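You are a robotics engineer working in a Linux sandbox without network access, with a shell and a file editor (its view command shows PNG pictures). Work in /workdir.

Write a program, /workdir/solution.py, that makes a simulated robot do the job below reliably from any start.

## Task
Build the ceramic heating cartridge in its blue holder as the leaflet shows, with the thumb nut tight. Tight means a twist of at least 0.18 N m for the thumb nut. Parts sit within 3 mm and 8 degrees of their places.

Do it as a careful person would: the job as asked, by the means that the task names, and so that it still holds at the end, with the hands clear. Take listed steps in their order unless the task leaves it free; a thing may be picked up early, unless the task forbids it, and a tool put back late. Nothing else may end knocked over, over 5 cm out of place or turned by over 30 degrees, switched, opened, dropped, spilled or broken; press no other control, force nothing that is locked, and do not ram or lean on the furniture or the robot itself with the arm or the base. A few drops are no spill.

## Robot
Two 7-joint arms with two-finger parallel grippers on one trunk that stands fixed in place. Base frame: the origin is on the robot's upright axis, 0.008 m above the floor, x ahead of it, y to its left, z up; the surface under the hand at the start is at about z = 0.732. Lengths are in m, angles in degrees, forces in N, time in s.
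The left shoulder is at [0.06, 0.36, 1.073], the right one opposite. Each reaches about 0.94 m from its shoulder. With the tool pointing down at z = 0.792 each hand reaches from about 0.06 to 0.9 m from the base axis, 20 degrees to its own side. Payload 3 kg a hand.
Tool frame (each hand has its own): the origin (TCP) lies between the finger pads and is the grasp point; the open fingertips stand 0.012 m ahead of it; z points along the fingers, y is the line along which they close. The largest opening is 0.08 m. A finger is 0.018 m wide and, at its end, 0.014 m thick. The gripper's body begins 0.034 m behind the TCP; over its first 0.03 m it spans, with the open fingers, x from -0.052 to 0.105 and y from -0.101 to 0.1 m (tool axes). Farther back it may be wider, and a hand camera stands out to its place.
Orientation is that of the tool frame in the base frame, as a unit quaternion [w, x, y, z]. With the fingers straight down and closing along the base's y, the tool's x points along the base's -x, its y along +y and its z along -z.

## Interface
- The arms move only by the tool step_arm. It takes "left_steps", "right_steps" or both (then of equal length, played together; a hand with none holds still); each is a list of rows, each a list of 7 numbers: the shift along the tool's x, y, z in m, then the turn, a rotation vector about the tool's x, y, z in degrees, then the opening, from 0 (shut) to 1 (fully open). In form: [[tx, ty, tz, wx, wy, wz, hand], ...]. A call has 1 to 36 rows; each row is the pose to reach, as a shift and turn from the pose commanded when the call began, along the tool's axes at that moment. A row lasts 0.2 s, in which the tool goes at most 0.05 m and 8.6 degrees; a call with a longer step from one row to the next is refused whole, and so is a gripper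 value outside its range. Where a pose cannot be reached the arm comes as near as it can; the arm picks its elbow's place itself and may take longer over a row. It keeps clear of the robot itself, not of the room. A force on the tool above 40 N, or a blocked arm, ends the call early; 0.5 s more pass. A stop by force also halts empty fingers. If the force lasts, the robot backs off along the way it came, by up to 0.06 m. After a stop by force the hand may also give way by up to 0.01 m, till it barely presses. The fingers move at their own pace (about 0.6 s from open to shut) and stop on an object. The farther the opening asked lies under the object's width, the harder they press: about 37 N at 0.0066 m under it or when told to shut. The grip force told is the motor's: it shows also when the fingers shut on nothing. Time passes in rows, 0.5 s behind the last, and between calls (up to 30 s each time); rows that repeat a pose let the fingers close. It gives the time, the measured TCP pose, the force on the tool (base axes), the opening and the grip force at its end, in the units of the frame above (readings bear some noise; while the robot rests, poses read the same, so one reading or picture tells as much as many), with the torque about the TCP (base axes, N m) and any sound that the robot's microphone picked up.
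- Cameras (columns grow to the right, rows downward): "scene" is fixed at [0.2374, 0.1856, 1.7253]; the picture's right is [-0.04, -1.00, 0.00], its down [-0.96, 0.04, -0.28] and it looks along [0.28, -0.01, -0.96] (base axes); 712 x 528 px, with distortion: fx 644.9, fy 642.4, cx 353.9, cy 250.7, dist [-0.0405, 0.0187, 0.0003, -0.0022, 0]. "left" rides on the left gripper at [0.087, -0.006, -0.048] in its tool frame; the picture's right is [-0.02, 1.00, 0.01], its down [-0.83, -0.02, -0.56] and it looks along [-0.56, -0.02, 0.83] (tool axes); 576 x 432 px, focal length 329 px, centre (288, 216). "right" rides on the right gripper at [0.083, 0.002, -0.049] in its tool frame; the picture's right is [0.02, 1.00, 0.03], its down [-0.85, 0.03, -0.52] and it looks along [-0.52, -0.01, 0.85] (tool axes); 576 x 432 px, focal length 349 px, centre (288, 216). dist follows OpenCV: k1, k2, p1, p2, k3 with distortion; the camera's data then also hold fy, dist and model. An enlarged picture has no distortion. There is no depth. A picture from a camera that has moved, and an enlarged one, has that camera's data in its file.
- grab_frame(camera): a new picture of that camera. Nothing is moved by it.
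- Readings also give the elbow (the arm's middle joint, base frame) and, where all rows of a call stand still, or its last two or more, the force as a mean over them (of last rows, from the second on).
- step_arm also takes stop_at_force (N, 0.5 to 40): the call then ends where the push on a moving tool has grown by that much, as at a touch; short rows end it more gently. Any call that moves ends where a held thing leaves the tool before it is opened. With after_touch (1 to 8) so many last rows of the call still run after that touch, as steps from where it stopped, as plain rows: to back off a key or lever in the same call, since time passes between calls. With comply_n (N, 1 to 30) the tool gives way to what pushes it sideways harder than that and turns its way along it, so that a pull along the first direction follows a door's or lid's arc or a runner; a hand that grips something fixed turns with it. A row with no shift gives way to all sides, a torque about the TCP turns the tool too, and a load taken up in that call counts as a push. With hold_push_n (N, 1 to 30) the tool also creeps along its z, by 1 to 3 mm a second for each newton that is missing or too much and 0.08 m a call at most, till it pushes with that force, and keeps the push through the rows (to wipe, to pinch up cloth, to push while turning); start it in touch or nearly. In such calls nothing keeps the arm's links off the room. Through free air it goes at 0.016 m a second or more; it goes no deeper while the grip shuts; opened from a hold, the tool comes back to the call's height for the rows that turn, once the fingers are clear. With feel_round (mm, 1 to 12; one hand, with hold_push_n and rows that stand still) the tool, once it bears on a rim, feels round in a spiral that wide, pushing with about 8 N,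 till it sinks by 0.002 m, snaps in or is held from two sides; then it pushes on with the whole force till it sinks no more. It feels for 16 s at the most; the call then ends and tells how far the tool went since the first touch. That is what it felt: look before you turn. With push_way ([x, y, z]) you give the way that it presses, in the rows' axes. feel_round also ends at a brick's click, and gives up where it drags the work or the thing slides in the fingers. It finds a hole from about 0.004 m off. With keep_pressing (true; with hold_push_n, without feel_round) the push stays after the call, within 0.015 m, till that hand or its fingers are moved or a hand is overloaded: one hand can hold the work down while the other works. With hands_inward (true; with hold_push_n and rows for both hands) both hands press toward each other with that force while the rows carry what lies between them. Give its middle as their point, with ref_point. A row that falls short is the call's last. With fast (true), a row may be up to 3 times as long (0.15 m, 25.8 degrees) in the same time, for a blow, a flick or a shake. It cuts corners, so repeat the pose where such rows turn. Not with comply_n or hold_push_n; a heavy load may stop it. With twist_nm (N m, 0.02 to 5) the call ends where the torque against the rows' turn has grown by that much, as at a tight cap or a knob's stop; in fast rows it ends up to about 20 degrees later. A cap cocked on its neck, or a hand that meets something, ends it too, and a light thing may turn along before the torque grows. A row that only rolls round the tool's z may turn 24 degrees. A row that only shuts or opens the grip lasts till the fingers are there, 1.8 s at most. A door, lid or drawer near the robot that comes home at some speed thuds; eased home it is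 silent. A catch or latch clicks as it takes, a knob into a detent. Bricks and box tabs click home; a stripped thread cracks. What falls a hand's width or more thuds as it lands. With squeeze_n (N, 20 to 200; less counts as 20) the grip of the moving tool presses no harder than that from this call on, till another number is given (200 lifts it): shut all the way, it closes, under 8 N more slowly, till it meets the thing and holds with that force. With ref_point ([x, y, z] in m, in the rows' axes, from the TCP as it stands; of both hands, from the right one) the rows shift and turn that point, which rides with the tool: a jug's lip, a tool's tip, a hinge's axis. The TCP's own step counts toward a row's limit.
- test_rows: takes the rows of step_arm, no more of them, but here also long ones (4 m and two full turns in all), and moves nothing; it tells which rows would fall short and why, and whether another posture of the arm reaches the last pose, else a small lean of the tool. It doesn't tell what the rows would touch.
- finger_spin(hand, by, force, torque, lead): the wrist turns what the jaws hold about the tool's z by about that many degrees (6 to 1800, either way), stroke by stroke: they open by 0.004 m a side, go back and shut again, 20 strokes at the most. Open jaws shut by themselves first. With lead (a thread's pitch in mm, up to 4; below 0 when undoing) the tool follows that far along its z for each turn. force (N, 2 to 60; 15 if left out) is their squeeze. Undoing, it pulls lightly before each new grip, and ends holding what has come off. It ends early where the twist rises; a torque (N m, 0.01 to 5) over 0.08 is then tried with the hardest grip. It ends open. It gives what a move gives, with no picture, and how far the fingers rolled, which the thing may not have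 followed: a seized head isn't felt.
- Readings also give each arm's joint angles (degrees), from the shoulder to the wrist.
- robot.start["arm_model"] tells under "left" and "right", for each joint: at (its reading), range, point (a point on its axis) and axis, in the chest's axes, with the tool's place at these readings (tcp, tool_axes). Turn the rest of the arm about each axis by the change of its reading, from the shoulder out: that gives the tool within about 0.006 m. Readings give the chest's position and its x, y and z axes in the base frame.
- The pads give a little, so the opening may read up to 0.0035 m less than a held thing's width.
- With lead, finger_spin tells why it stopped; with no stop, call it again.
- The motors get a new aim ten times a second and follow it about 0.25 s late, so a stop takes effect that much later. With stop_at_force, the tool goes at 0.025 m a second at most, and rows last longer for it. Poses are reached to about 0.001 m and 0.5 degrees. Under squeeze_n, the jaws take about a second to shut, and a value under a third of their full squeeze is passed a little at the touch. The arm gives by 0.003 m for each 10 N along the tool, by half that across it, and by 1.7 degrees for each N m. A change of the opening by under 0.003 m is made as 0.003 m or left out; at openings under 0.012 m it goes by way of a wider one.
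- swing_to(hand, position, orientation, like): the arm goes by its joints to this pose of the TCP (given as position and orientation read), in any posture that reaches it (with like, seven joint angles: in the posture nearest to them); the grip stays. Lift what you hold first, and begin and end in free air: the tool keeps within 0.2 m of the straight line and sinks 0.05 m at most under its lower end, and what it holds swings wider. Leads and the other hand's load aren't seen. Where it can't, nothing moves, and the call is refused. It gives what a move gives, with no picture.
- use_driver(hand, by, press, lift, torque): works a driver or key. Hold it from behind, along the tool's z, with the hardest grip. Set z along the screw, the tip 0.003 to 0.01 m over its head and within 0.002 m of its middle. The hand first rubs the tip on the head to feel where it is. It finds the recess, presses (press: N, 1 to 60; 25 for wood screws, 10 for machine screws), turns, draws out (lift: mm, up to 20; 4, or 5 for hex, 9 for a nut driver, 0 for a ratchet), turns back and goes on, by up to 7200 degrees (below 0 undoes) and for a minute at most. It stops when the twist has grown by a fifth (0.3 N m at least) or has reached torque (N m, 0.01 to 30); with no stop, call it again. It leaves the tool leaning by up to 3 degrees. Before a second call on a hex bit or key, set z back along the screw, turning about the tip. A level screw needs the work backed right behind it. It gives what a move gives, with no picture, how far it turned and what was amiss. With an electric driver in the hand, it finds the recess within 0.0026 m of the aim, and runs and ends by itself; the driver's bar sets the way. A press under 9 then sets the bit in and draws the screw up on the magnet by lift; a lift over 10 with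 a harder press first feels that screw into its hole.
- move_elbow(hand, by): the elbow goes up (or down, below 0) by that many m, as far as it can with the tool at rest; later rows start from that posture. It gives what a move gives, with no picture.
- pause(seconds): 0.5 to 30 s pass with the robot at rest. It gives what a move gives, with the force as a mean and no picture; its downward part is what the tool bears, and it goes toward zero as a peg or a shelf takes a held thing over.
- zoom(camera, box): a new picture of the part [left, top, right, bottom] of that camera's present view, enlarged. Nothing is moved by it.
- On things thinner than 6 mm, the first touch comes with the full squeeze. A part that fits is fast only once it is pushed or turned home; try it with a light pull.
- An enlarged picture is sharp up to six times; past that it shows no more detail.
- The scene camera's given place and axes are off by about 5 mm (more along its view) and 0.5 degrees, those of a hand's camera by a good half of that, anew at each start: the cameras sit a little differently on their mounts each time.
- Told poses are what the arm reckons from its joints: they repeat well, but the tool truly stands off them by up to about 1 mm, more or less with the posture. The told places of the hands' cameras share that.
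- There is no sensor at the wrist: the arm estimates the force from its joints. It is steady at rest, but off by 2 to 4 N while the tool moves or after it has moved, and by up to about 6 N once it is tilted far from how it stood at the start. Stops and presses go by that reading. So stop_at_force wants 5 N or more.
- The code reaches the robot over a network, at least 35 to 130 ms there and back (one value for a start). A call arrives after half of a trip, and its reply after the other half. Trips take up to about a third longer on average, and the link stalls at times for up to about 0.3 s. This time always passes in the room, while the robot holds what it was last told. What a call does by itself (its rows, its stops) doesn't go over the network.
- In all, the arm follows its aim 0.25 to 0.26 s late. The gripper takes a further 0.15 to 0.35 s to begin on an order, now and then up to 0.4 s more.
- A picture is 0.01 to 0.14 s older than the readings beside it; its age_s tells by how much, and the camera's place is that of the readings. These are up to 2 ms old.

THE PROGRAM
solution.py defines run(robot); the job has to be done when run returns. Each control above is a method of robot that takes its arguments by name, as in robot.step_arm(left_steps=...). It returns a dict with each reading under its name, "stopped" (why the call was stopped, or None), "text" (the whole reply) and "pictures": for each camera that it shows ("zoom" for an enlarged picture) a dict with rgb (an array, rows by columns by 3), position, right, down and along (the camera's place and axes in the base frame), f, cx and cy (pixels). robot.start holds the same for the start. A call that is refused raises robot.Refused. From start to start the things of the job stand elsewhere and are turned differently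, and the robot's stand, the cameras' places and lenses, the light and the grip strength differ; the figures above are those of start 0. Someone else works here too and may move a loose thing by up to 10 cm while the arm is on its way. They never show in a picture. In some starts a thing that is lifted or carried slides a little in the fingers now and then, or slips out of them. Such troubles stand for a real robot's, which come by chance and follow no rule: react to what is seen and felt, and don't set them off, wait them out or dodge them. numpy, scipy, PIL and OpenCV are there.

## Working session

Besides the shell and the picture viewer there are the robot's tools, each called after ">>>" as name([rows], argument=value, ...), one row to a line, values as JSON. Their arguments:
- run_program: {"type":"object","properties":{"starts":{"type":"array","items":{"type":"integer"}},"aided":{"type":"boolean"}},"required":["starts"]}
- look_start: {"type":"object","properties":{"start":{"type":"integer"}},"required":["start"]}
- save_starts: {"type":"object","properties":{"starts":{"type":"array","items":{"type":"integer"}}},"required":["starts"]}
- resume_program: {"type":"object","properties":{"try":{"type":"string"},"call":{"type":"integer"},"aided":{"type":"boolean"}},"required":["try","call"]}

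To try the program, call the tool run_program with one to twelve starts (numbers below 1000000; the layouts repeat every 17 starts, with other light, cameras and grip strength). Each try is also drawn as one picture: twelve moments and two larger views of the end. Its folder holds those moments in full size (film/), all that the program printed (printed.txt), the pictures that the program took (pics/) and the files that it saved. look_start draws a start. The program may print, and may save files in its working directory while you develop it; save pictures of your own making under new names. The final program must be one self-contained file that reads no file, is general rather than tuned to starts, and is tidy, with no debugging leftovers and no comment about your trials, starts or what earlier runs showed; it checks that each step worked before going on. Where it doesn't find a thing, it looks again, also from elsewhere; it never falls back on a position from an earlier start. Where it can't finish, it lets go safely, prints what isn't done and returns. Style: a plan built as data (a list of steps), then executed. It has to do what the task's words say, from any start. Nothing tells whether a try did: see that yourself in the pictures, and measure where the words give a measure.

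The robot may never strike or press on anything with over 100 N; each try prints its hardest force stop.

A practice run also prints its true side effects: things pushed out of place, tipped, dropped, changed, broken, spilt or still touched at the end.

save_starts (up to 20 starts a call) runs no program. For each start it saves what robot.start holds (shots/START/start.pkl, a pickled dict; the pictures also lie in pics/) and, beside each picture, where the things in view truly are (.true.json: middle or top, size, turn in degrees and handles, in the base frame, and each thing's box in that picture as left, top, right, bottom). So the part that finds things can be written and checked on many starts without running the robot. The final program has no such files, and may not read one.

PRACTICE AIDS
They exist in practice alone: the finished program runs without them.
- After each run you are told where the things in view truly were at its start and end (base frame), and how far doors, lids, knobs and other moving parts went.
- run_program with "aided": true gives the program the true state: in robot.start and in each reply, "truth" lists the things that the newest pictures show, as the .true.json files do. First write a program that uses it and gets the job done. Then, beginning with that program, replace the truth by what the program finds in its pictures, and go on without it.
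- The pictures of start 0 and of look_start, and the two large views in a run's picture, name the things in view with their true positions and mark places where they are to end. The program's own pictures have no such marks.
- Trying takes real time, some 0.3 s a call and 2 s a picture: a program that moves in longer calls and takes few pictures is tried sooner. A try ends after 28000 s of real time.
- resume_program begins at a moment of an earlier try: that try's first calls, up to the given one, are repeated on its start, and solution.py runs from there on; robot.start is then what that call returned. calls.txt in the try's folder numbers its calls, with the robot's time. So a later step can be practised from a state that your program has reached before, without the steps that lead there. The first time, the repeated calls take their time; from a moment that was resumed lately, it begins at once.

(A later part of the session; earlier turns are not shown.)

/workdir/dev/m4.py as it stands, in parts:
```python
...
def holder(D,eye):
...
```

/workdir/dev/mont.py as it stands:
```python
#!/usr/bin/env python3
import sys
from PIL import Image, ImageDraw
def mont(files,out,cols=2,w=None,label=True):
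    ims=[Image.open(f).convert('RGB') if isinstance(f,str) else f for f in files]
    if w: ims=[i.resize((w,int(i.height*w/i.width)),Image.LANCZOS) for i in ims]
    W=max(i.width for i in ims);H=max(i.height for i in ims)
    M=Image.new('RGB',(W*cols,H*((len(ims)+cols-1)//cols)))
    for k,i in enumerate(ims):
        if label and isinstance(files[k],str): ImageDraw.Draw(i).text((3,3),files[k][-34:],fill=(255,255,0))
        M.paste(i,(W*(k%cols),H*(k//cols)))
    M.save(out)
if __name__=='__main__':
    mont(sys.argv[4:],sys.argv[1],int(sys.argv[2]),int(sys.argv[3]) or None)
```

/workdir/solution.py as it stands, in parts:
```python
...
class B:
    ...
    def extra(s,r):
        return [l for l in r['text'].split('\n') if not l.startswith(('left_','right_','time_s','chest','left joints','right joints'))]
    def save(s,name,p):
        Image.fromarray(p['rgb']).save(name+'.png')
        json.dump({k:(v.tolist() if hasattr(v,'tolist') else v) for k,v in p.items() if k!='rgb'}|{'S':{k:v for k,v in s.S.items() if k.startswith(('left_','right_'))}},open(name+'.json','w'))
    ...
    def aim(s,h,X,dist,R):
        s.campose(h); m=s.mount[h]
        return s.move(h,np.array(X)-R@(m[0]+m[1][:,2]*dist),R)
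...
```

```bash
cd /workdir/src && cat > 10_geometry.py <<'EOF'


# ---------------------------------------------------------------- geometry

UP = np.array([0.0, 0.0, 1.0])


def unit(vector):
    return vector / np.maximum(np.linalg.norm(vector, axis=-1, keepdims=True), 1e-9)


def rotation(vector):
    return Rotation.from_rotvec(np.asarray(vector, float), degrees=True).as_matrix()


def rotation_vector(matrix):
    return Rotation.from_matrix(matrix).as_rotvec(degrees=True)


def wrap(angle, period=360.0):
    return (angle + period / 2) % period - period / 2


def bearing(vector):
    return float(np.degrees(np.arctan2(vector[1], vector[0])))


def heading(angle):
    return rotation(UP * angle)[:, 0]


def apart(a, b):
    """Distance of two points as seen from above."""
    return float(np.hypot(a[0] - b[0], a[1] - b[1]))


def tool_axes(yaw, lean=0.0):
    """Fingers down, turned by yaw; a positive lean raises the camera's side."""
    return rotation(UP * yaw) @ rotation([0, 180 + lean, 0])


class Pose:
    """A rigid placement: position p and axes R."""

    def __init__(self, p=(0, 0, 0), R=None):
        self.p = np.array(p, float)
        self.R = np.eye(3) if R is None else R

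    def __matmul__(self, other):
        return Pose(self.place(other.p), self.R @ other.R)

    def inverse(self):
        return Pose(-self.p @ self.R, self.R.T)

    def place(self, points):
        return self.p + np.asarray(points, float) @ self.R.T

    def local(self, points):
        return (points - self.p) @ self.R

    def shifted(self, by):
        return Pose(self.p + by, self.R)

    def at_height(self, z):
        return self.shifted(UP * (z - self.p[2]))

    def turned(self, vector, about=None):
        turn, about = rotation(vector), self.p if about is None else about
        return Pose(about + turn @ (self.p - about), turn @ self.R)

    def toward(self, other, share):
        turn = rotation(share * rotation_vector(other.R @ self.R.T))
        return Pose(self.p + share * (other.p - self.p), turn @ self.R)

    @property
    def yaw(self):
        return wrap(bearing(self.R[:, 1]) - 90)

    @property
    def tilt(self):
        return float(np.degrees(np.arccos(np.clip(self.R[2, 2], -1, 1))))

    @property
    def lean(self):
        """The lean of a tool, as tool_axes takes it."""
        return float(np.degrees(np.arctan2(self.R[2, 0], -self.R[2, 2])))
EOF
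cat > 20_shapes.py <<'EOF'


# ---------------------------------------------------------------- shapes of the kit
# Sizes are the kit's proportions; their common scale is measured at run time. A shape's frame
# stands in the middle of its underside. Its outline, for an eye given in that frame, is an array
# of rows (point, direction) along the edges that this eye can see.

ROD_TOP, THREAD_FOOT, PIN_TOP, BLOCK_TOP = 200.0, 185.0, 171.5, 28.0
ROD_RADIUS, PIN_RADIUS, PIN_OFFSET, BLOCK_HALF = 2.8, 1.55, 11.5, 22.0
POCKET_FLOOR, POCKET_RIM, POCKET_HALF = 8.0, 20.0, 23.0
THREAD_PITCH = 1.0


def arc(centre, radius, angles):
    a = np.radians(angles)
    flat = np.zeros_like(a)
    return np.c_[centre + radius * np.c_[np.cos(a), np.sin(a), flat], -np.sin(a), np.cos(a), flat]


def circle(centre, radius, count):
    return arc(centre, radius, np.arange(count) * 360 / count)


def line(a, b, count):
    a, b = np.asarray(a, float), np.asarray(b, float)
    share = (np.arange(count)[:, None] + 0.5) / count
    return np.c_[a + share * (b - a), np.tile(unit(b - a), (count, 1))]


def polygon(corners, count):
    return np.vstack([line(a, b, count) for a, b in zip(corners, np.roll(corners, 1, axis=0))])


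def flanks(x, radius, foot, top, eye, count):
    """The two side lines of an upright cylinder."""
    toward = eye - [x, 0, 0]
    half = np.degrees(np.arccos(radius / max(np.hypot(*toward[:2]), radius)))
    feet = arc([x, 0, foot], radius, bearing(toward) + np.array([-half, half]))[:, :3]
    return np.vstack([line(f, f + UP * (top - foot), count if half > 20 else 0) for f in feet])


def rounded_box(half_x, half_y, height, fillet, eye, spacing):
    """The silhouette of a box with rounded edges."""
    half = np.array([half_x, half_y, height / 2]) - fillet
    rows = []
    for k, signs in itertools.product(range(3), itertools.product((-1, 1), repeat=2)):
        side, along = np.insert(signs, k, 0), np.eye(3)[k]
        middle = UP * height / 2 + side * half
        normal = unit(np.cross(along, eye - middle))
        normal *= np.sign(normal @ side)
        if np.all(normal * side >= 0):
            middle = middle + fillet * normal
            length = 2 * half[k] * np.linalg.norm(np.cross(along, unit(eye - middle)))
            rows.append(line(middle - half * along, middle + half * along, int(length / spacing)))
    return np.vstack(rows)


@dataclass(frozen=True)
class Disc:
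    """A round part with a bore: a ceramic piece, the washer or the nut."""
    name: str
    radius: float
    height: float
    bore: float
    chamfer: float = 0.0
    collar: float = 0.0
    pin_holes: bool = False
    grooves: bool = False

    @property
    def face(self):
        return self.height

    def outline(self, eye):
        angles = np.arange(64) * 360 / 64
        if self.grooves:
            angles = angles[abs(wrap(angles, 45)) < 15]
        near = np.hypot(*eye[:2]) * np.cos(np.radians(angles - bearing(eye))) > self.radius * 1.2
        edge = self.chamfer * 0.3
        top, foot = self.height - edge, self.collar + edge
        front, back = (top, foot) if eye[2] > self.height / 2 else (foot, top)
        rows = [arc([0, 0, front], self.radius - edge, angles),
                arc([0, 0, back], self.radius - edge, angles[near]),
                flanks(0, self.radius, foot, top, eye, 4),
                circle([0, 0, front], self.bore + edge, 24)]
        if self.pin_holes:
            rows += [circle([x, 0, front], 2.4, 16) for x in (-PIN_OFFSET, PIN_OFFSET)]
        if self.grooves:
            rows += [arc(heading(a) * 16.7 + UP * front, 2.7, a + np.arange(120, 241, 30))
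                     for a in np.arange(22.5, 360, 45)]
        return np.vstack(rows)


@dataclass(frozen=True)
class Head:
    """The terminal head, or the stretch of it between two heights."""
    name: str
    foot: float
    height: float
    face: float
    radius: float

    def outline(self, eye):
        rows = [rounded_box(BLOCK_HALF, BLOCK_HALF, BLOCK_TOP, 3, eye, 2)] if not self.foot else []
        foot = max(self.foot, BLOCK_TOP)
        near, far = (bearing(eye) + side + np.linspace(-70, 70, 9) for side in (0, 180))
        for x in (-PIN_OFFSET, PIN_OFFSET):
            if foot < PIN_TOP - 4:
                rows.append(flanks(x, PIN_RADIUS, foot, min(self.height, PIN_TOP - 2), eye, 10))
            if foot < PIN_TOP < self.height:
                rows += [circle([x, 0, PIN_TOP], 0.6, 6), arc([x, 0, PIN_TOP - 2], PIN_RADIUS, near[::2])]
            if not self.foot:
                rows.append(arc([x, 0, BLOCK_TOP], PIN_RADIUS, near[::2]))
        if foot < THREAD_FOOT:
            rows.append(flanks(0, ROD_RADIUS, foot, min(self.height, THREAD_FOOT), eye, 14))
        if self.height == ROD_TOP:
            rows += [flanks(0, 2.95, THREAD_FOOT + 1, ROD_TOP - 2, eye, 8), circle(UP * ROD_TOP, 2.0, 20),
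                     arc(UP * ROD_TOP, 2.0, far)]
        return np.vstack(rows)


@dataclass(frozen=True)
class Holder:
    """The bolted plate with its square pocket; x runs along its long side."""
    name: str = "blue holder"
    radius: float = 64.0
    height: float = POCKET_RIM
    face: float = POCKET_FLOOR

    @staticmethod
    def outline(eye):
        square = np.array([[1, 1, 0], [-1, 1, 0], [-1, -1, 0], [1, -1, 0]])
        bolts = [polygon(arc(corner * [40, 30, 0] + UP * 11.8, 5.9, np.arange(30, 360, 60))[:, :3], 2)
                 for corner in square]
        return np.vstack([rounded_box(50, 40, POCKET_FLOOR, 1.5, eye, 3),
                          polygon(square * POCKET_HALF + UP * (POCKET_RIM - 0.6), 10), *bolts])


HOLDER = Holder()
HEAD = Head("terminal head", 0, ROD_TOP, face=BLOCK_TOP, radius=31)
HEAD_BLOCK = Head("terminal head's block", 0, BLOCK_TOP + 20, face=BLOCK_TOP, radius=36)
SPACER = Disc("white spacer", 19, 22, 3.5, pin_holes=True)
SEGMENT = Disc("wound segment", 19, 22, 3.5, pin_holes=True, grooves=True)
END_PIECE = Disc("brown end piece", 19, 18, 3.5, pin_holes=True)
WASHER = Disc("thick washer", 14, 8, 3.4, chamfer=0.8)
NUT = Disc("thumb nut", 13, 18, 3.1, chamfer=0.6, collar=8)
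DISCS = (SPACER, SEGMENT, END_PIECE, WASHER, NUT)
EOF
cat > 30_vision.py <<'EOF'


# ---------------------------------------------------------------- pictures

def camera_pose(picture):
    axes = np.c_[picture["right"], picture["down"], picture["along"]]
    return Pose(np.array(picture["position"]) * 1000, Rotation.from_matrix(axes).as_matrix())


class View:
    """A picture without distortion and the pose of the camera that took it."""

    # Brightness counts for less than hue, so that shadows and wood grain make weaker edges.
    CHANNELS = np.array([[0.33, 0.33, 0.33], [1.5, -1.5, 0], [0.6, 0.6, -1.2]], np.float32)

    def __init__(self, picture, pose):
        self.pose, self.focal = pose, picture["f"]
        self.centre = np.array([picture["cx"], picture["cy"]]) - 0.5
        self.rgb = np.asarray(picture["rgb"], np.uint8)
        self.field = cv2.GaussianBlur(np.log(self.rgb + np.float32(25)) @ self.CHANNELS.T, (0, 0), 0.9)
        self.clear = np.zeros(self.rgb.shape[:2], np.uint8)
        self.clear[2:-2, 2:-2] = 1

    def project(self, points):
        local = self.pose.local(points)
        return self.focal * local[..., :2] / np.maximum(local[..., 2:], 1.0) + self.centre

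    def pixel_size(self, point):
        return max(self.pose.local(point)[2], 1.0) / self.focal

    def hide(self, corners):
        """Leaves out what lies behind a convex body, such as a finger."""
        pixels = np.clip(self.project(corners), -2e4, 2e4).astype(np.int32)
        cv2.fillConvexPoly(self.clear, cv2.convexHull(pixels), 0)

    @staticmethod
    def sample(image, pixels):
        grid = np.atleast_2d(pixels[..., 0], pixels[..., 1])
        values = cv2.remap(image, *np.float32(grid), cv2.INTER_LINEAR, borderMode=cv2.BORDER_REPLICATE)
        return values.reshape(pixels.shape[:-1] + image.shape[2:])

    def shows(self, points):
        return self.sample(self.clear, self.project(points)) > 0

    def colour(self, points):
        return np.median(self.sample(self.rgb, self.project(points)), axis=0) + 1.0

    def outline(self, shape, pose, scale):
        rows = shape.outline(pose.local(self.pose.p) / scale)
        return pose.place(rows[:, :3] * scale), rows[:, 3:] @ pose.R.T

    def nearest_edges(self, points, directions, reach):
        """For each point: the normal in the picture, the way to the edge in pixels, its strength."""
        pixels = self.project(points)
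        along = unit(self.project(points + 0.1 * directions) - pixels)
        normal = along[:, ::-1] * [1, -1]
        steps = np.arange(-int(reach) - 3, int(reach) + 4)
        track = pixels[:, None] + normal[:, None] * steps[:, None]
        profile = sum(self.sample(self.field, track + along[:, None] * k) for k in (-1.5, 0, 1.5)) / 3
        slope = np.linalg.norm(profile[:, 2:] - profile[:, :-2], axis=2)
        before, middle, after = slope[:, :-2], slope[:, 1:-1], slope[:, 2:]
        merit = (np.minimum(middle, 0.2) + 0.1 * middle) * (middle >= before) * (middle >= after)
        best = np.arange(len(points)), np.argmax(merit * np.exp(-0.5 * (steps[2:-2] / reach) ** 2), axis=1)
        bend = np.minimum((before - 2 * middle + after)[best], -1e-6)
        offset = steps[2:-2][best[1]] + np.clip(0.5 * (before - after)[best] / bend, -1, 1)
        return normal, offset, np.clip((merit[best] - 0.02) / 0.06, 0, 1)


class EdgeMap:
    """The edges of a view, laid out on a square piece of a plane, for matching outlines."""

    def __init__(self, view, plane, half, grid):
        self.view, self.plane, self.grid, self.half = view, plane, grid, int(half / grid)
        steps = np.arange(-self.half, self.half + 1) * grid
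        x, y = np.meshgrid(steps, steps)
        pixels = view.project(plane.place(np.dstack([x, y, 0 * x])))
        blur = max(0.45 * grid / view.pixel_size(plane.p), 0.3)
        flat = view.sample(cv2.GaussianBlur(view.field, (0, 0), blur), pixels)
        slope = cv2.Sobel(flat, -1, 1, 0, scale=1 / 8) + 1j * cv2.Sobel(flat, -1, 0, 1, scale=1 / 8)
        edges = (slope ** 2).sum(axis=2)
        edges *= cv2.erode(view.sample(view.clear, pixels), np.ones((3, 3), np.uint8))
        energy = abs(edges)
        floor = 0.03 ** 2 + (0.02 * grid) ** 2
        edges *= 1 / np.sqrt((energy + floor) * (cv2.dilate(energy, np.ones((5, 5))) + floor))
        self.edges = np.dstack([edges.real, edges.imag]).astype(np.float32)

    def cells(self, points):
        """Where the lines of sight through these points meet the plane."""
        eye = self.plane.local(self.view.pose.p)
        ray = self.plane.local(points) - eye
        return (eye[:2] - ray[..., :2] * eye[2] / ray[..., 2:]) / self.grid + self.half

    def match(self, shape, pose, scale, span):
        """How well the outline matches for each shift in the plane, up to span either way."""
        points, directions = self.view.outline(shape, pose, scale)
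        cells = self.cells(points)
        normal = unit(self.cells(points + 0.1 * directions) - cells) @ [1j, -1]
        cells = np.round(cells).astype(int)
        low, size, reach = cells.min(axis=0), np.ptp(cells, axis=0) + 1, int(span / self.grid)
        template = np.zeros((size[1], size[0], 2), np.float32)
        np.add.at(template, tuple((cells - low).T[::-1]), np.c_[(normal ** 2).real, (normal ** 2).imag])
        window = cv2.warpAffine(self.edges, np.c_[np.eye(2), reach - low], tuple(map(int, size + 2 * reach)),
                                flags=cv2.INTER_NEAREST)
        return cv2.matchTemplate(window, template, cv2.TM_CCORR) / len(points)

    def peaks(self, shape, poses, scale, span, least=-1.0, most=1):
        """The best (score, pose) matches among these poses and their shifts."""
        scores = np.array([self.match(shape, pose, scale, span) for pose in poses])
        best, reach, found = scores.max(axis=0), int(span / self.grid), []
        while len(found) < most and best.max() > least:
            row, column = np.unravel_index(np.argmax(best), best.shape)
            shift = self.plane.R @ [column - reach, row - reach, 0] * self.grid
            found.append((float(best[row, column]), poses[np.argmax(scores[:, row, column])].shifted(shift)))
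            cv2.circle(best, (int(column), int(row)), int(shape.radius / self.grid), -2.0, -1)
        return found


def search(view, shape, pose, scale, span, turns=(0,), grid=0.5):
    """The best match within span of a pose, trying these turns about the shape's own axis."""
    plane = pose @ Pose(UP * shape.face * scale)
    edges = EdgeMap(view, plane, span + 2.2 * shape.radius, grid)
    return edges.peaks(shape, [pose @ Pose(R=rotation(UP * turn)) for turn in turns], scale, span)[0][1]


ON_TABLE = (20, 20, 0.7, 0.05, 0.05, 20)
LEVEL = (20, 20, 20, 0.05, 0.05, 20)
FREE = (20, 20, 20, 10, 10, 20)


def fit(views, shape, pose, scale, freedom, reach=1.0):
    """Draws an outline onto the edges in the views; returns the pose and the share that fits.

    freedom tells how far the shape's face may plausibly shift and turn, along the base's axes.
    """
    stiffness, moved, support = np.diag(1 / np.square(freedom)), np.zeros(6), 0.0
    for within in np.geomspace(reach, 0.2, 7):
        pivot = pose.place(UP * shape.face * scale)
        rows = []
        for view in views:
            points, directions = view.outline(shape, pose, scale)
            seen = view.shows(points)
            if seen.mean() < 0.25:
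                continue
            points, directions = points[seen], directions[seen]
            size = view.pixel_size(points.mean(axis=0))
            normal, offset, strength = view.nearest_edges(points, directions, max(within / size, 1.5))
            local = view.pose.local(points)
            sight = -(normal * local[:, :2]).sum(axis=1) / local[:, 2]
            across = np.c_[normal, sight] @ view.pose.R.T
            miss = offset * local[:, 2] / view.focal
            rows.append(np.c_[across, np.radians(np.cross(points - pivot, across)), miss, strength,
                              abs(offset) < max(0.25 / size, 1.0)])
        if not rows:
            return pose, 0.0
        rows = np.vstack(rows)
        slopes, (miss, strength, close) = rows[:, :6], rows[:, 6:].T
        step = np.zeros(6)
        for _ in range(4):
            weight = strength / (1 + ((miss - slopes @ step) / (0.5 * within)) ** 2) / 0.3 ** 2
            step = np.linalg.solve(slopes.T * weight @ slopes + stiffness,
                                   slopes.T * weight @ miss - stiffness @ moved)
        pose, moved = pose.turned(step[3:], pivot).shifted(step[:3]), moved + step
        support = float(np.mean(close * np.minimum(2 * strength, 1)))
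    return pose, support
EOF
cat > 40_arm.py <<'EOF'


# ---------------------------------------------------------------- arms

class Setback(Exception):
    """A step did not work out as expected; it may be tried again."""


def box_corners(x, y, z):
    return np.array(list(itertools.product(x, y, z)), float)


class Arm:
    """One arm with its gripper and its camera."""

    FULL_OPENING = 80.0

    def __init__(self, robot, side, readings):
        self.robot, self.side, self.readings = robot, side, readings
        self.aim = self.pose
        self.opening = min(self.width, self.FULL_OPENING)
        self.lens = robot.grab_frame(camera=side)["pictures"][side]
        self.told_mount = self.pose.inverse() @ camera_pose(self.lens)
        self.mount_error = Pose()

    @property
    def pose(self):
        axes = Rotation.from_quat(np.roll(self.readings[f"{self.side}_orientation"], -1)).as_matrix()
        return Pose(np.array(self.readings[f"{self.side}_position"]) * 1000, axes)

    @property
    def width(self):
        return self.readings[f"{self.side}_width"] * 1000

    @property
    def force(self):
        return np.array(self.readings[f"{self.side}_force"])

    @property
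    def joints(self):
        return np.array(self.readings[f"{self.side}_joint angles"], float)

    @property
    def mount(self):
        return self.told_mount @ self.mount_error

    def call(self, control, **arguments):
        reply = getattr(self.robot, control)(**arguments)
        self.readings.update(reply)
        self.aim = self.pose
        return reply

    def play(self, poses, **options):
        """Runs through these poses, one a row. Returns why it was stopped, or None."""
        for first in range(0, len(poses), 36):
            start, part = self.aim, poses[first:first + 36]
            drift = poses[first - 1].inverse() @ start if first else Pose()
            steps = [start.inverse() @ pose @ drift.toward(Pose(), min(1.0, (k + 1) / min(len(part), 8)))
                     for k, pose in enumerate(part)]
            rows = [[*(step.p / 1000).tolist(), *rotation_vector(step.R).tolist(),
                     float(self.opening / self.FULL_OPENING)] for step in steps]
            reply = self.call("step_arm", **{f"{self.side}_steps": rows}, **options)
            if reply["stopped"]:
                return reply["stopped"]
            short = np.linalg.norm(self.pose.p - part[-1].p)
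            if short > 12:
                return "the arm fell short"
            if short < 2 and np.linalg.norm(steps[-1].p) < 40:
                self.aim = part[-1].toward(self.pose, 0.5)
        return None

    def move(self, goal, pace=35.0, rest=0, **options):
        """Goes straight to a pose, at most pace mm a row."""
        step = self.aim.inverse() @ goal
        count = int(max(np.linalg.norm(step.p) / pace, np.linalg.norm(rotation_vector(step.R)) / 7.5)) + 1
        return self.play([self.aim.toward(goal, (k + 1) / count) for k in range(count)] + [goal] * rest, **options)

    def set_opening(self, opening, **options):
        self.opening = float(np.clip(opening, 0, self.FULL_OPENING))
        self.play([self.aim] * 3, **options)

    def view(self, picture):
        """The view for a picture just taken, with the fingers left out."""
        view = View(picture, camera_pose(picture) @ self.mount_error)
        for side in (-1, 1):
            inner = side * (self.width / 2 - 0.5)
            view.hide(self.pose.place(np.vstack([
                box_corners((-10, 10), (inner, inner + side * 16), (-9, 13)),
                box_corners((-12, 12), (inner + side * 8, inner + side * 30), (-36,))])))
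        return view

    def look(self, points=None, margin=0.0):
        """A picture from this hand, enlarged on the given points."""
        if points is None:
            return self.view(self.robot.grab_frame(camera=self.side)["pictures"][self.side])
        return self.view(zoom(self.robot, self.side, self.lens, self.pose @ self.mount, points, margin))


def zoom(robot, camera, lens, pose, points, margin):
    """An enlarged picture that holds these points with a margin round them."""
    local = pose.local(np.atleast_2d(points))
    depth = np.maximum(local[:, 2:], 20.0)
    low, high = ((local[:, :2] + sign * margin) * lens["f"] / depth + [lens["cx"], lens["cy"]] for sign in (-1, 1))
    low, high = low.min(axis=0), high.max(axis=0)
    frame = np.array(lens["rgb"].shape[1::-1])
    size = frame * np.clip(np.max((high - low) / frame), 1 / 6, 0.9)
    corner = np.clip((low + high - size) / 2, 0, frame - size)
    return robot.zoom(camera=camera, box=[int(edge) for edge in (*corner, *(corner + size))])["pictures"]["zoom"]
EOF
cat > 00_head.py <<'EOF'
"""Builds the ceramic heating cartridge in its blue holder."""
import itertools
from dataclasses import dataclass

import cv2
import numpy as np
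from scipy.optimize import least_squares
from scipy.spatial.transform import Rotation
EOF
cat > ../dev/dbg.py <<'EOF'


# ======== development harness (not part of the solution)
import pickle as _pk, time as _time
from PIL import Image as _Im
np.set_printoptions(precision=2,suppress=True,linewidth=200)
Pose.__repr__=lambda s:f"<{s.p.round(2)} yaw {s.yaw:.1f} z {s.R[:,2].round(3)}>"
_n=[0]; _log=open('log.txt','w')
def dbg(*a): print(*a,file=_log,flush=True)
_print=print
def print(*a,**k):
    _print(*a,**k)
    if 'file' not in k: _print('PRINT',*a,file=_log,flush=True)
def overlay(view,shape,pose,scale,text=''):
    im=np.clip(view.rgb*(1.3 if view.rgb.mean()<90 else 1),0,255).astype(np.uint8); P,_=view.outline(shape,pose,scale)
    for u,s in zip(view.project(P),view.shows(P)):
        if np.abs(u).max()<5000: cv2.circle(im,tuple(np.round(u).astype(int).tolist()),1,(0,255,0) if s else (255,0,0),-1)
    cv2.putText(im,text,(4,im.shape[0]-8),0,0.6,(0,255,255),2)
    return im
_fit=fit; DBG={'fit':True}
def fit(views,shape,pose,scale,freedom,reach=1.0):
    r=_fit(views,shape,pose,scale,freedom,reach)
    if DBG['fit'] and views[0].pixel_size(pose.p)<0.6:
        _n[0]+=1
        dbg(f'  fit#{_n[0]}',shape.name,r[0],'sup %.2f'%r[1],'moved',r[0].p-pose.p)
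        for k,v in enumerate(views):
            _Im.fromarray(overlay(v,shape,r[0],scale,f'{_n[0]} {shape.name} {r[1]:.2f}')).save(f'fit{_n[0]:03d}_{k}.jpg',quality=88)
    return r
_call=Arm.call; _cn=[0]
def _c(self,control,**a):
    r=_call(self,control,**a); s=self.side
    ex=[l for l in r['text'].split('\n') if not l.startswith(('left_','right_','time_s','chest','left joints','right joints'))]
    o={k:v for k,v in a.items() if not k.endswith('_steps')}
    dbg(f"#{getattr(self.robot,'_n','')} t={r.get('time_s')} {s} {control} n={len(a.get(s+'_steps',[]))} {o or ''} p={self.pose.p} yaw {self.pose.yaw:.1f} lean {self.pose.lean:.1f} w={self.width:.1f} F={self.force} q={self.joints.round(0).astype(int)}",r['stopped'] or '',ex or '')
    return r
Arm.call=_c
EOF
cat > ../dev/t1.py <<'EOF'

def calibrate(arm,shape,pose):
    obs=[];s=1.0
    for yaw,lean,dist,off in [(0,0,190,(0,0)),(50,0,150,(40,-20)),(-30,30,230,(-60,-30)),(-90,0,150,(-40,0)),(-140,10,200,(60,0))]:
        R=tool_axes(yaw,lean); top=pose.place(UP*shape.face)
        arm.move(Pose(top-R@arm.mount.place([*off,dist]),R))
        v=arm.look(top,34)
        p=search(v,shape,pose,s,12,range(0,180,6)); p,sup=fit([v],shape,p,s,FREE,1.5)
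        told=v.pose@arm.mount_error.inverse()
        obs.append((told,v.pose.inverse()@p@Pose(UP*shape.face*s)))
    def res(y):
        m=Pose(y[:3],rotation(y[3:6])); P=[t@m@Pose(o.p*y[6],o.R) for t,o in obs]
        X=np.array([p.p for p in P]); Y=np.array([wrap(p.yaw-P[0].yaw,180) for p in P])
        return np.r_[(X-X.mean(0)).ravel()/.3,(Y-Y.mean())/.2,np.degrees([p.R[:2,2] for p in P]).ravel()/.4,y[:3]/3,y[3:6]/.3]
    r=least_squares(res,[0,0,0,0,0,0,1.]); y=r.x
    arm.mount_error=Pose(y[:3],rotation(y[3:6]))
    X=np.array([(t@arm.mount_error).place(o.p*y[6]) for t,o in obs]); print('calib',y.round(4).tolist(),X.mean(0),X.std(0))
    return y[6],X[:,2].mean()-shape.height*y[6]
def truth(robot,name,k=0):
    t=[t for t in robot.start['truth'] if t['name']==name][k]
    return Pose([t['centre'][0]*1e3,t['centre'][1]*1e3,t['foot_top_z'][0]*1e3],rotation(UP*t['yaw']))
def run(robot):
    S=dict(robot.start); L=Arm(robot,'left',S); Rr=Arm(robot,'right',S)
    Rr.move(Pose([350,-350,1100],tool_axes(0)))
    L.move(Pose([450,100,1050],tool_axes(0)))
    s,Z=calibrate(L,SPACER,truth(robot,'white spacer'))
    def over(p,R,z=Z+270):
        L.move(L.pose.at_height(max(z,L.pose.p[2]))); L.move(Pose([p[0],p[1],z],R))
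    def see(shape,pose,yaw,lean,dist,turns=(0,)):
        R=tool_axes(yaw,lean); top=pose.at_height(Z).place(UP*shape.face*s); g=Pose(top-R@L.mount.place([0,0,dist]),R)
        over(g.p,R); L.move(g); v=L.look(top,shape.radius+10)
        return fit([v],shape,search(v,shape,pose.at_height(Z),s,8,turns),s,ON_TABLE)[0]
    hold=see(HOLDER,Pose([538,213,Z],rotation(UP*92)),0,20,200)
    head=truth(robot,'terminal head').at_height(Z)
    TIP=Head('tip',150,ROD_TOP,ROD_TOP,20)
    R=tool_axes(wrap(head.yaw-90,180))
    over(head.p,R); L.move(Pose(head.place(UP*(ROD_TOP*s+30)),R))
    v=[L.look(head.place(UP*25),45),L.look(head.place(np.outer([155*s,200*s],UP)),16)]
    head,_=fit(v[:1],HEAD_BLOCK,search(v[0],HEAD_BLOCK,head,s,6),s,ON_TABLE)
    fit(v[1:],TIP,head,s,LEVEL)
    head,_=fit(v,HEAD,head,s,ON_TABLE)
    L.set_opening(30); g=Pose(head.place(UP*(ROD_TOP*s-13)),R); L.move(g.shifted(UP*10)); L.move(g); L.set_opening(0)
    inh=L.pose.inverse()@head
    L.move(g.shifted(UP*45),pace=10)
    seat=hold.shifted(UP*POCKET_FLOOR*s)
    if abs(wrap((seat@inh.inverse()).yaw))>90: seat=seat.turned(UP*180)
    L.move(seat.shifted(UP*37)@inh.inverse(),pace=20)
    for h in (22,16):
        L.move(seat.shifted(UP*h)@inh.inverse(),pace=5)
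        now=L.pose@inh; v=[L.look(now.place(UP*15),55),L.look(now.place(np.outer([130*s,190*s],UP)),16)]
        now,_=fit(v,HEAD,now,s,FREE); inh=L.pose.inverse()@now
    L.move(seat.shifted(UP*14)@inh.inverse(),pace=3)
    L.move(seat.shifted(-UP*3)@inh.inverse(),pace=2,stop_at_force=6)
    print('head',L.pose@inh,seat)
    L.set_opening(50); L.move(L.pose.shifted(UP*45))
    head=seat
    stack=BLOCK_TOP
    for shape,k,lean in [(SPACER,0,0),(SPACER,1,0),(SEGMENT,1,0),(SEGMENT,3,0),(SEGMENT,0,0),(SEGMENT,2,0),(END_PIECE,0,0)][:4]:
        part=see(shape,truth(robot,shape.name,k),-30,lean,150,range(0,180,6))
        R=tool_axes(-30,lean); g=Pose(part.place(UP*(shape.height*s-4)),R)
        L.set_opening(55); L.move(g.shifted(UP*25)); L.move(g,pace=8); L.set_opening(0)
        v=L.look(part.place(UP*18),26); part,_=fit([v],shape,part,s,ON_TABLE);fit([v],shape,part,s,FREE); inh=L.pose.inverse()@part
        on=head.shifted(UP*ROD_TOP*s)
        if abs(wrap((on@inh.inverse()).yaw+30))>90: on=on.turned(UP*180)
        g=on.shifted(UP*25)@inh.inverse(); over(g.p,g.R); L.move(g)
        now=L.pose@inh; v=L.look(now.place(UP*18),26); now,_=fit([v],shape,now,s,FREE); print('slid',(L.pose@inh).inverse()@now); inh=L.pose.inverse()@now
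        v=[L.look(head.place(np.outer([155*s,200*s],UP)),16)]
        head,_=fit(v,TIP,search(v[0],TIP,head,s,3,grid=.25),s,ON_TABLE)
        on=head.shifted(UP*ROD_TOP*s)
        if abs(wrap((on@inh.inverse()).yaw-L.pose.yaw))>90: on=on.turned(UP*180)
        for h in(12,6,2): L.move(on.shifted(UP*h)@inh.inverse(),pace=5); dbg('err',on.inverse()@L.pose@inh)
        for h in(-6,-25,-46):
            st=L.move(on.shifted(UP*h)@inh.inverse(),pace=2,stop_at_force=6); dbg('err',on.inverse()@L.pose@inh)
            if st: break
        L.set_opening(55); L.call('pause',seconds=1); L.move(L.pose.shifted(UP*70))
        L.look(head.place(np.outer([0,200*s],UP)),20)
        print([(t['name'],t['centre'],t['yaw'],t['tilt']) for t in robot.grab_frame(camera='left')['truth'] if apart(np.array(t['centre'])*1e3,head.p)<20])
EOF
cd /workdir; cat src/[0-4]*.py dev/dbg.py dev/t1.py > solution.py; python3 -m pyflakes solution.py 2>/dev/null; python3 -m py_compile solution.py
```

```text
(no output)
```

>>> run_program(starts=[0], aided=true)

```text
start 0: the program ran to its end; ended at 169 s after 139 calls; force stops 0; side effects: none; picture: runs/007_start0/film.png
truly, at the start (base frame, m): terminal head middle [0.581, 0.374, 0.832], turned 145.0 degrees; white spacer middle [0.455, 0.036, 0.743], turned -6.0 degrees; white spacer middle [0.549, -0.019, 0.743], turned -20.0 degrees; wound segment middle [0.642, 0.276, 0.743], turned -119.0 degrees; wound segment middle [0.456, 0.297, 0.743], turned -61.0 degrees; wound segment middle [0.594, 0.135, 0.743], turned -146.0 degrees; wound segment middle [0.675, 0.063, 0.743], turned 99.0 degrees; brown end piece middle [0.417, 0.139, 0.741], turned 7.0 degrees; thick washer middle [0.763, -0.013, 0.736], turned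 139.0 degrees; thumb nut middle [0.679, 0.159, 0.741], turned 83.0 degrees
truly, at the end (base frame, m): terminal head middle [0.538, 0.214, 0.841], turned 92.0 degrees; white spacer middle [0.538, 0.215, 0.779], turned -90.0 degrees; white spacer middle [0.538, 0.215, 0.801], turned -90.0 degrees; wound segment middle [0.642, 0.276, 0.743], turned -119.0 degrees; wound segment middle [0.538, 0.215, 0.823], turned -90.0 degrees; wound segment middle [0.594, 0.135, 0.743], turned -146.0 degrees; wound segment middle [0.539, 0.215, 0.846], turned 92.0 degrees; brown end piece middle [0.417, 0.139, 0.741], turned 7.0 degrees; thick washer middle [0.763, -0.013, 0.736], turned 139.0 degrees; thumb nut middle [0.679, 0.159, 0.741], turned 83.0 degrees; cartridge leaflet middle [0.851, 0.294, 0.868], turned -84.0 degrees; round cover middle [0.694, -0.411, 0.898], turned -88.0 degrees
calib [-2.1651, -0.8285, -0.1011, -0.0176, -0.0441, -0.0725, 1.0091] [454.72  35.59 753.92] [0.02 0.06 0.11]
head <[538.77 213.1  740.04] yaw 92.5 z [0. 0. 1.]> <[539.16 213.47 738.9 ] yaw 92.2 z [ 0. -0.  1.]>
slid <[-0.06  0.16 -0.22] yaw -0.1 z [ 0. -0.  1.]>
[('terminal head', [0.538, 0.214, 0.841], 92.0, 0), ('white spacer', [0.538, 0.215, 0.779], -91.0, 0)]
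slid <[ 0.18 -0.09 -0.3 ] yaw 0.0 z [ 0. -0.  1.]>
[('terminal head', [0.538, 0.214, 0.841], 92.0, 0), ('white spacer', [0.538, 0.215, 0.779], -90.0, 0), ('white spacer', [0.538, 0.215, 0.801], -87.0, 0)]
slid <[-0.18 -0.06 -0.25] yaw -0.1 z [-0.  0.  1.]>
[('terminal head', [0.538, 0.214, 0.841], 92.0, 0), ('white spacer', [0.538, 0.215, 0.779], -90.0, 0), ('white spacer', [0.538, 0.215, 0.801], -90.0, 0), ('wound segment', [0.538, 0.215, 0.823], -90.0, 0)]
slid <[-0.06 -0.17 -0.34] yaw 0.1 z [0. 0. 1.]>
[('terminal head', [0.538, 0.214, 0.841], 92.0, 0), ('white spacer', [0.538, 0.215, 0.779], -90.0, 0), ('white spacer', [0.538, 0.215, 0.801], -90.0, 0), ('wound segment', [0.538, 0.215, 0.823], -90.0, 0), ('wound segment', [0.539, 0.215, 0.846], 92.0, 0)]
```

```bash
cd /workdir/runs/007_start0; sed -n 1,85p log.txt | cut -c1-210 | sed 's/left step_arm//'; grep -i -E "thud|sound|heard" log.txt | cut -c1-20,100-300; ../../dev/mont.py /tmp/a.png 4 440 fit006_0.jpg fit007_0.jpg fit008_0.jpg fit010_[01].jpg fit013_0.jpg fit015_0.jpg fit016_0.jpg
```

```text
#4 t=2.5 right step_arm n=9  p=[ 350.  -349.8 1099.7] yaw 0.1 lean -0.0 w=80.1 F=[-0.7  0.8 -0.2] q=[ 17 -51 -12 157 -10  74  12]  
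#5 t=5.8  n=10  p=[ 449.7  100.2 1049.7] yaw 0.0 lean 0.0 w=80.1 F=[ 0.   0.5 -1.6] q=[ 10 -13  23 136   6  57  29]  
#6 t=7.5  n=6  p=[436.1  45.4 861.9] yaw 0.0 lean 0.0 w=80.1 F=[-1.6  0.8 -0.8] q=[ 14  13  25 139 -11  30  48]  
  fit#1 white spacer <[454.48  37.85 733.53] yaw -5.6 z [ 0. -0.  1.]> sup 0.99 moved [-1.22 -0.09  1.53]
#8 t=9.6  n=7  p=[491.5  29.3 839.9] yaw 49.9 lean -0.0 w=80.1 F=[ 2.2 -0.6 -2.2] q=[ 24  22  13 128 -10  31  94]  
  fit#2 white spacer <[453.28  37.01 733.47] yaw -5.6 z [ 0. -0.  1.]> sup 1.00 moved [-0.39 -0.64  1.47]
#10 t=12.7  n=12  p=[545.9  64.4 897.8] yaw -30.0 lean 29.7 w=80.1 F=[ 0.8 -0.7 -0.7] q=[  8  36  28  95 -13  83  10]  
  fit#3 white spacer <[456.93  37.82 733.84] yaw -5.7 z [ 0. -0.  1.]> sup 0.99 moved [0.29 0.48 1.84]
#12 t=15.2  n=9  p=[503.   31.8 828.3] yaw -89.8 lean 0.3 w=80.1 F=[-0.5 -1.  -1. ] q=[ -1  30  36 125 -32  34 -31]  
  fit#4 white spacer <[457.32  35.67 733.45] yaw -5.6 z [ 0. -0.  1.]> sup 1.00 moved [0.44 0.87 1.45]
#14 t=18.0  n=7  p=[426.9  78.  873. ] yaw -139.8 lean 9.8 w=80.1 F=[ 1.3 -0.2  0. ] q=[-15  11  52 144 -36  32 -72]  
  fit#5 white spacer <[455.76  34.14 733.94] yaw -5.6 z [ 0. -0.  1.]> sup 0.99 moved [0.03 0.73 1.94]
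PRINT calib [-2.1651, -0.8285, -0.1011, -0.0176, -0.0441, -0.0725, 1.0091] [454.72  35.59 753.92] [0.02 0.06 0.11]
#16 t=20.3  n=4  p=[ 428.    77.9 1001.7] yaw -140.1 lean 9.6 w=80.1 F=[ 0.7 -1.3  0.2] q=[ -12  -16   52  141    4   47 -104]  
#17 t=24.7  n=19  p=[ 555.2  225.2 1002.2] yaw 0.1 lean 20.0 w=80.1 F=[ 0.7 -1.4 -2.1] q=[-32  14  48 114  -5  76  19]  
#18 t=26.2  n=5  p=[555.1 224.6 857. ] yaw 0.0 lean 20.0 w=80.1 F=[ 0.7 -1.   0.2] q=[-26  30  42 119 -17  59  26]  
  fit#6 blue holder <[539.16 213.47 730.83] yaw 92.2 z [ 0. -0.  1.]> sup 0.94 moved [ 0.18 -0.07 -0.89]
#20 t=28.1  n=5  p=[ 554.5  224.3 1002. ] yaw 0.1 lean 19.9 w=80.1 F=[-2.4  0.7 -2.2] q=[-33  14  49 114  -5  76  19]  
#21 t=30.2  n=8  p=[ 581.7  374.  1002.1] yaw 55.0 lean -0.2 w=80.1 F=[-0.9 -2.3 -1.8] q=[-40   0  38 129  -1  51  54]  
#22 t=31.2  n=2  p=[580.7 373.8 964.1] yaw 54.9 lean 0.1 w=80.1 F=[ 1.  -0.2 -2.1] q=[-39   5  38 131  -4  45  56]  
  fit#7 terminal head's block <[581.33 373.96 731.36] yaw 145.4 z [-0.  0.  1.]> sup 0.91 moved [-0.08  0.24 -0.37]
  fit#8 tip <[581.34 374.15 731.29] yaw 146.8 z [-0. -0.  1.]> sup 0.94 moved [ 0.01  0.19 -0.07]
  fit#9 terminal head <[581.33 373.95 731.39] yaw 145.4 z [-0.  0.  1.]> sup 0.92 moved [ 0.01 -0.01  0.04]
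#25 t=33.1  n=3  p=[581.  373.8 963.7] yaw 54.9 lean 0.1 w=29.9 F=[ 0.3  0.  -1.1] q=[-39   5  38 131  -4  45  56]  
#26 t=33.9  n=1  p=[581.7 373.9 930.7] yaw 54.8 lean 0.1 w=29.9 F=[-0.4  0.  -1.5] q=[-38   9  36 132  -8  41  59]  
#27 t=34.6  n=1  p=[581.4 373.9 919.9] yaw 54.8 lean 0.1 w=29.9 F=[-0.9 -2.3 -1.2] q=[-38  10  36 132 -10  39  60]  
#28 t=36.2  n=3  p=[581.5 373.9 919.9] yaw 54.8 lean 0.1 w=5.6 F=[-0.7 -2.3 -1.4] q=[-38  10  36 132 -10  39  60]  
#29 t=37.7  n=5  p=[580.5 374.4 964.6] yaw 54.8 lean -0.0 w=5.6 F=[ 0.2  0.5 -3.6] q=[-38   4  37 131  -4  45  56]  
#30 t=40.2  n=9  p=[540.7 212.4 964.8] yaw 2.2 lean 0.0 w=5.6 F=[-1.6  1.  -3. ] q=[-28   1  45 135  -1  44  20]  
#31 t=41.5  n=4  p=[539.  213.1 949.2] yaw 1.3 lean -0.1 w=5.6 F=[-1.  -0.8 -2.8] q=[-28   3  45 136  -4  42  21]  
  fit#10 terminal head <[539.33 214.27 761.11] yaw 91.9 z [ 0.   -0.01  1.  ]> sup 0.94 moved [-0.14 -0.84  0.41]
#34 t=42.6  n=2  p=[538.5 214.  942.4] yaw 1.3 lean -0.1 w=5.6 F=[-1.2 -1.6 -2.5] q=[-28   4  45 136  -5  41  22]  
  fit#11 terminal head <[538.54 215.48 754.24] yaw 91.9 z [ 0.   -0.01  1.  ]> sup 0.94 moved [-0.28  0.31 -0.07]
#37 t=43.5  n=1  p=[539.7 214.  941.1] yaw 1.8 lean -0.1 w=5.6 F=[-1.3 -0.9 -3.6] q=[-28   4  45 136  -4  41  22]  
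#38 t=46.0  n=9 {'stop_at_force': 6} p=[538.7 213.5 928.2] yaw 1.8 lean -0.1 w=5.6 F=[ 0.7 -1.1 -0.1] q=[-33   7  49 136  -8  39  25] stopped in row 9 (left hand): the force on the tool changed by 
PRINT head <[538.77 213.1  740.04] yaw 92.5 z [0. 0. 1.]> <[539.16 213.47 738.9 ] yaw 92.2 z [ 0. -0.  1.]>
#39 t=47.7  n=3  p=[538.8 213.6 928.4] yaw 1.8 lean 0.0 w=49.6 F=[ 0.8 -0.6 -0.6] q=[-33   7  49 136  -8  39  25]  
#40 t=48.6  n=2  p=[539.  213.4 973.2] yaw 1.8 lean 0.0 w=49.6 F=[-0.3 -2.2 -1.3] q=[-33  -1  50 135   1  46  18]  
#41 t=49.4  n=1  p=[ 538.8  213.7 1001.7] yaw 1.8 lean -0.1 w=49.6 F=[ 1.3  0.2 -2.1] q=[-33  -5  49 133   5  50  15]  
#42 t=51.2  n=6  p=[ 462.7   43.4 1001.6] yaw -30.4 lean 0.0 w=49.6 F=[ 0.7  0.3 -1.4] q=[-20  -2  58 131   2  50   6]  
#43 t=52.7  n=5  p=[463.3  42.6 828.5] yaw -30.3 lean 0.2 w=49.6 F=[ 0.1 -0.7 -0.4] q=[ -6  27  41 133 -34  32  32]  
  fit#12 white spacer <[454.5   35.46 731.55] yaw -5.6 z [0. 0. 1.]> sup 1.00 moved [ 0.05 -0.09 -0.18]
#45 t=54.2  n=3  p=[463.7  43.4 828.3] yaw -29.7 lean 0.2 w=54.7 F=[-0.3 -0.8 -0.7] q=[ -6  26  41 133 -34  32  32]  
#46 t=55.3  n=2  p=[455.   35.7 774.5] yaw -29.7 lean -0.2 w=54.7 F=[ 1.1 -2.  -1.6] q=[  0  34  34 131 -44  27  40]  
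#47 t=56.6  n=4  p=[454.4  36.1 749.8] yaw -30.3 lean -0.2 w=54.7 F=[ 1.5 -0.2 -1.5] q=[  3  37  30 129 -47  25  42]  
#48 t=58.2  n=3  p=[454.3  35.8 750.1] yaw -30.3 lean 0.1 w=37.2 F=[ 2.6 -0.5 -1.5] q=[  3  37  31 129 -47  25  42]  
  fit#13 white spacer <[454.53  35.21 731.8 ] yaw -5.6 z [ 0. -0.  1.]> sup 1.00 moved [ 0.03 -0.26  0.25]
  fit#14 white spacer <[454.44  35.24 731.83] yaw -5.6 z [ 0. -0.  1.]> sup 1.00 moved [-0.09  0.03  0.04]
#50 t=60.5  n=8  p=[ 454.8   35.2 1002.1] yaw -30.3 lean 0.1 w=37.2 F=[-1.5 -1.1 -1.5] q=[-24  -3  63 131   3  50   7]  
#51 t=63.3  n=11  p=[ 540.4  213.7 1002.2] yaw -112.3 lean 0.2 w=37.2 F=[ 0.  -3.  -1.2] q=[-25  -4  42 133   3  50 -98]  
#52 t=64.0  n=1  p=[539.4 213.7 983.6] yaw -112.7 lean 0.2 w=37.2 F=[ 0.2  0.7 -2.6] q=[-25  -2  42 134   1  47 -97]  
  fit#15 white spacer <[538.98 213.5  965.08] yaw -88.1 z [ 0. -0.  1.]> sup 1.00 moved [ 0.16  0.06 -0.22]
PRINT slid <[-0.06  0.16 -0.22] yaw -0.1 z [ 0. -0.  1.]>
  fit#16 tip <[538.3  212.99 738.76] yaw 92.7 z [ 0. -0.  1.]> sup 0.88 moved [-0.13  0.05 -0.14]
#55 t=65.3  n=3  p=[538.1 213.6 971.1] yaw -112.2 lean 0.2 w=37.2 F=[-0.8 -0.1 -1.3] q=[-25   0  42 135   0  45 -95]  
err <[-0.4  -0.57 12.  ] yaw -0.3 z [ 0. -0.  1.]>
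#56 t=66.3  n=2  p=[538.1 213.5 964.6] yaw -112.2 lean 0.2 w=37.2 F=[ 0.5 -0.3 -1.2] q=[-25   1  42 135  -1  44 -94]  
err <[-0.34 -0.6   5.5 ] yaw -0.3 z [0. 0. 1.]>
#57 t=67.0  n=1  p=[539.1 213.4 961.2] yaw -111.8 lean -0.3 w=37.2 F=[ 1.6  0.7 -1.6] q=[-25   1  42 135  -1  44 -94]  
err <[-0.    0.38  2.1 ] yaw 0.1 z [-0.01  0.    1.  ]>
#58 t=68.6  n=5 {'stop_at_force': 6} p=[538.4 213.3 952.8] yaw -111.8 lean 0.2 w=37.2 F=[0.3 0.6 0.3] q=[-24   2  41 136  -2  43 -93]  
err <[-0.12 -0.31 -6.3 ] yaw 0.1 z [0. 0. 1.]>
#59 t=71.1  n=10 {'stop_at_force': 6} p=[538.2 213.3 934.7] yaw -111.8 lean 0.2 w=37.2 F=[-1.1  1.9 -2. ] q=[-24   5  41 136  -5  40 -91]  
err <[ -0.13  -0.51 -24.4 ] yaw 0.1 z [0. 0. 1.]>
#60 t=73.9  n=11 {'stop_at_force': 6} p=[538.9 212.9 913.5] yaw -111.8 lean -0.2 w=37.2 F=[-1.9 -0.1  0.1] q=[-28   9  44 137 -10  37 -88]  
err <[  0.47   0.17 -45.6 ] yaw 0.1 z [-0.01  0.    1.  ]>
#61 t=75.5  n=3  p=[539.  213.  913.4] yaw -111.8 lean -0.2 w=55.3 F=[-1.7 -0.1  0.3] q=[-28   9  44 137 -10  37 -88]  
#62 t=77.0 left pause n=0 {'seconds': 1} p=[539.  213.  913.3] yaw -111.8 lean -0.2 w=55.3 F=[-1.6 -0.3  0.4] q=[-28   9  44 137 -10  37 -88]  
#63 t=78.0  n=2  p=[539.2 212.7 982.7] yaw -111.8 lean -0.2 w=55.3 F=[ 0.4  0.5 -1.5] q=[-29  -2  46 134   2  47 -96]  
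PRINT [('terminal head', [0.538, 0.214, 0.841], 92.0, 0), ('white spacer', [0.538, 0.215, 0.779], -91.0, 0)]
#66 t=78.8  n=1  p=[ 538.7  212.2 1002.1] yaw -111.8 lean -0.2 w=55.3 F=[-0.7 -1.7 -0.7] q=[-28  -4  45 133   4  50 -98]  
#67 t=81.6  n=11  p=[ 556.7  -11.7 1001.2] yaw -30.1 lean 0.2 w=55.3 F=[ 0.3  0.8 -0.5] q=[ -1  21  42 107 -17  58  18]  
#68 t=83.2  n=5  p=[558.2 -13.8 828.8] yaw -30.4 lean -0.0 w=55.3 F=[ 0.4  0.3 -0.9] q=[  6  38  33 110 -30  41  26]  
  fit#17 white spacer <[548.13 -18.87 731.78] yaw -19.6 z [ 0. -0.  1.]> sup 1.00 moved [ 0.07 -0.21  0.05]
#70 t=84.5  n=3  p=[558.1 -13.1 828.8] yaw -30.3 lean -0.1 w=55.3 F=[ 0.6  0.7 -2. ] q=[  6  38  33 110 -30  41  26]  
#71 t=85.6  n=2  p=[548.6 -19.  775.6] yaw -29.8 lean -0.1 w=55.3 F=[ 0.  -1.9  0.8] q=[  9  44  29 109 -34  36  30]  
#72 t=86.9  n=4  p=[548.2 -18.6 749.2] yaw -29.8 lean -0.0 w=55.3 F=[-0.5 -0.5  0.5] q=[ 10  47  28 107 -37  35  31]  
#73 t=89.0  n=3  p=[548.2 -18.5 749.2] yaw -29.8 lean -0.0 w=37.7 F=[-0.5 -0.4  0.7] q=[ 10  47  28 107 -36  35  31]  
  fit#18 white spacer <[548.43 -18.61 732.08] yaw -19.6 z [ 0. -0.  1.]> sup 0.99 moved [0.29 0.27 0.31]
  fit#19 white spacer <[548.39 -18.54 732.11] yaw -19.6 z [ 0. -0.  1.]> sup 0.99 moved [-0.04  0.07  0.02]
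#75 t=91.2  n=8  p=[ 548.6  -18.5 1002.1] yaw -29.8 lean -0.0 w=37.7 F=[ 0.9 -2.1 -1.8] q=[ -2  21  44 108 -17  58  19]  
#76 t=93.9  n=10  p=[ 537.9  213.  1002.4] yaw -97.3 lean 0.1 w=37.7 F=[-0.3 -0.2 -1.8] q=[-26  -4  42 133   4  50 -83]  
#77 t=94.7  n=1  p=[538.3 213.  982.1] yaw -97.9 lean -0.0 w=37.7 F=[-0.3 -1.  -1. ] q=[-25  -2  42 134   1  47 -82]  
  fit#20 white spacer <[538.14 212.58 964.68] yaw -87.6 z [ 0. -0.  1.]> sup 1.00 moved [-0.09 -0.18 -0.3 ]
PRINT slid <[ 0.18 -0.09 -0.3 ] yaw 0.0 z [ 0. -0.  1.]>
#86 t=105.8 left steq=[-28   9  44 137 -10  38 -73]  ['heard: thud']
```

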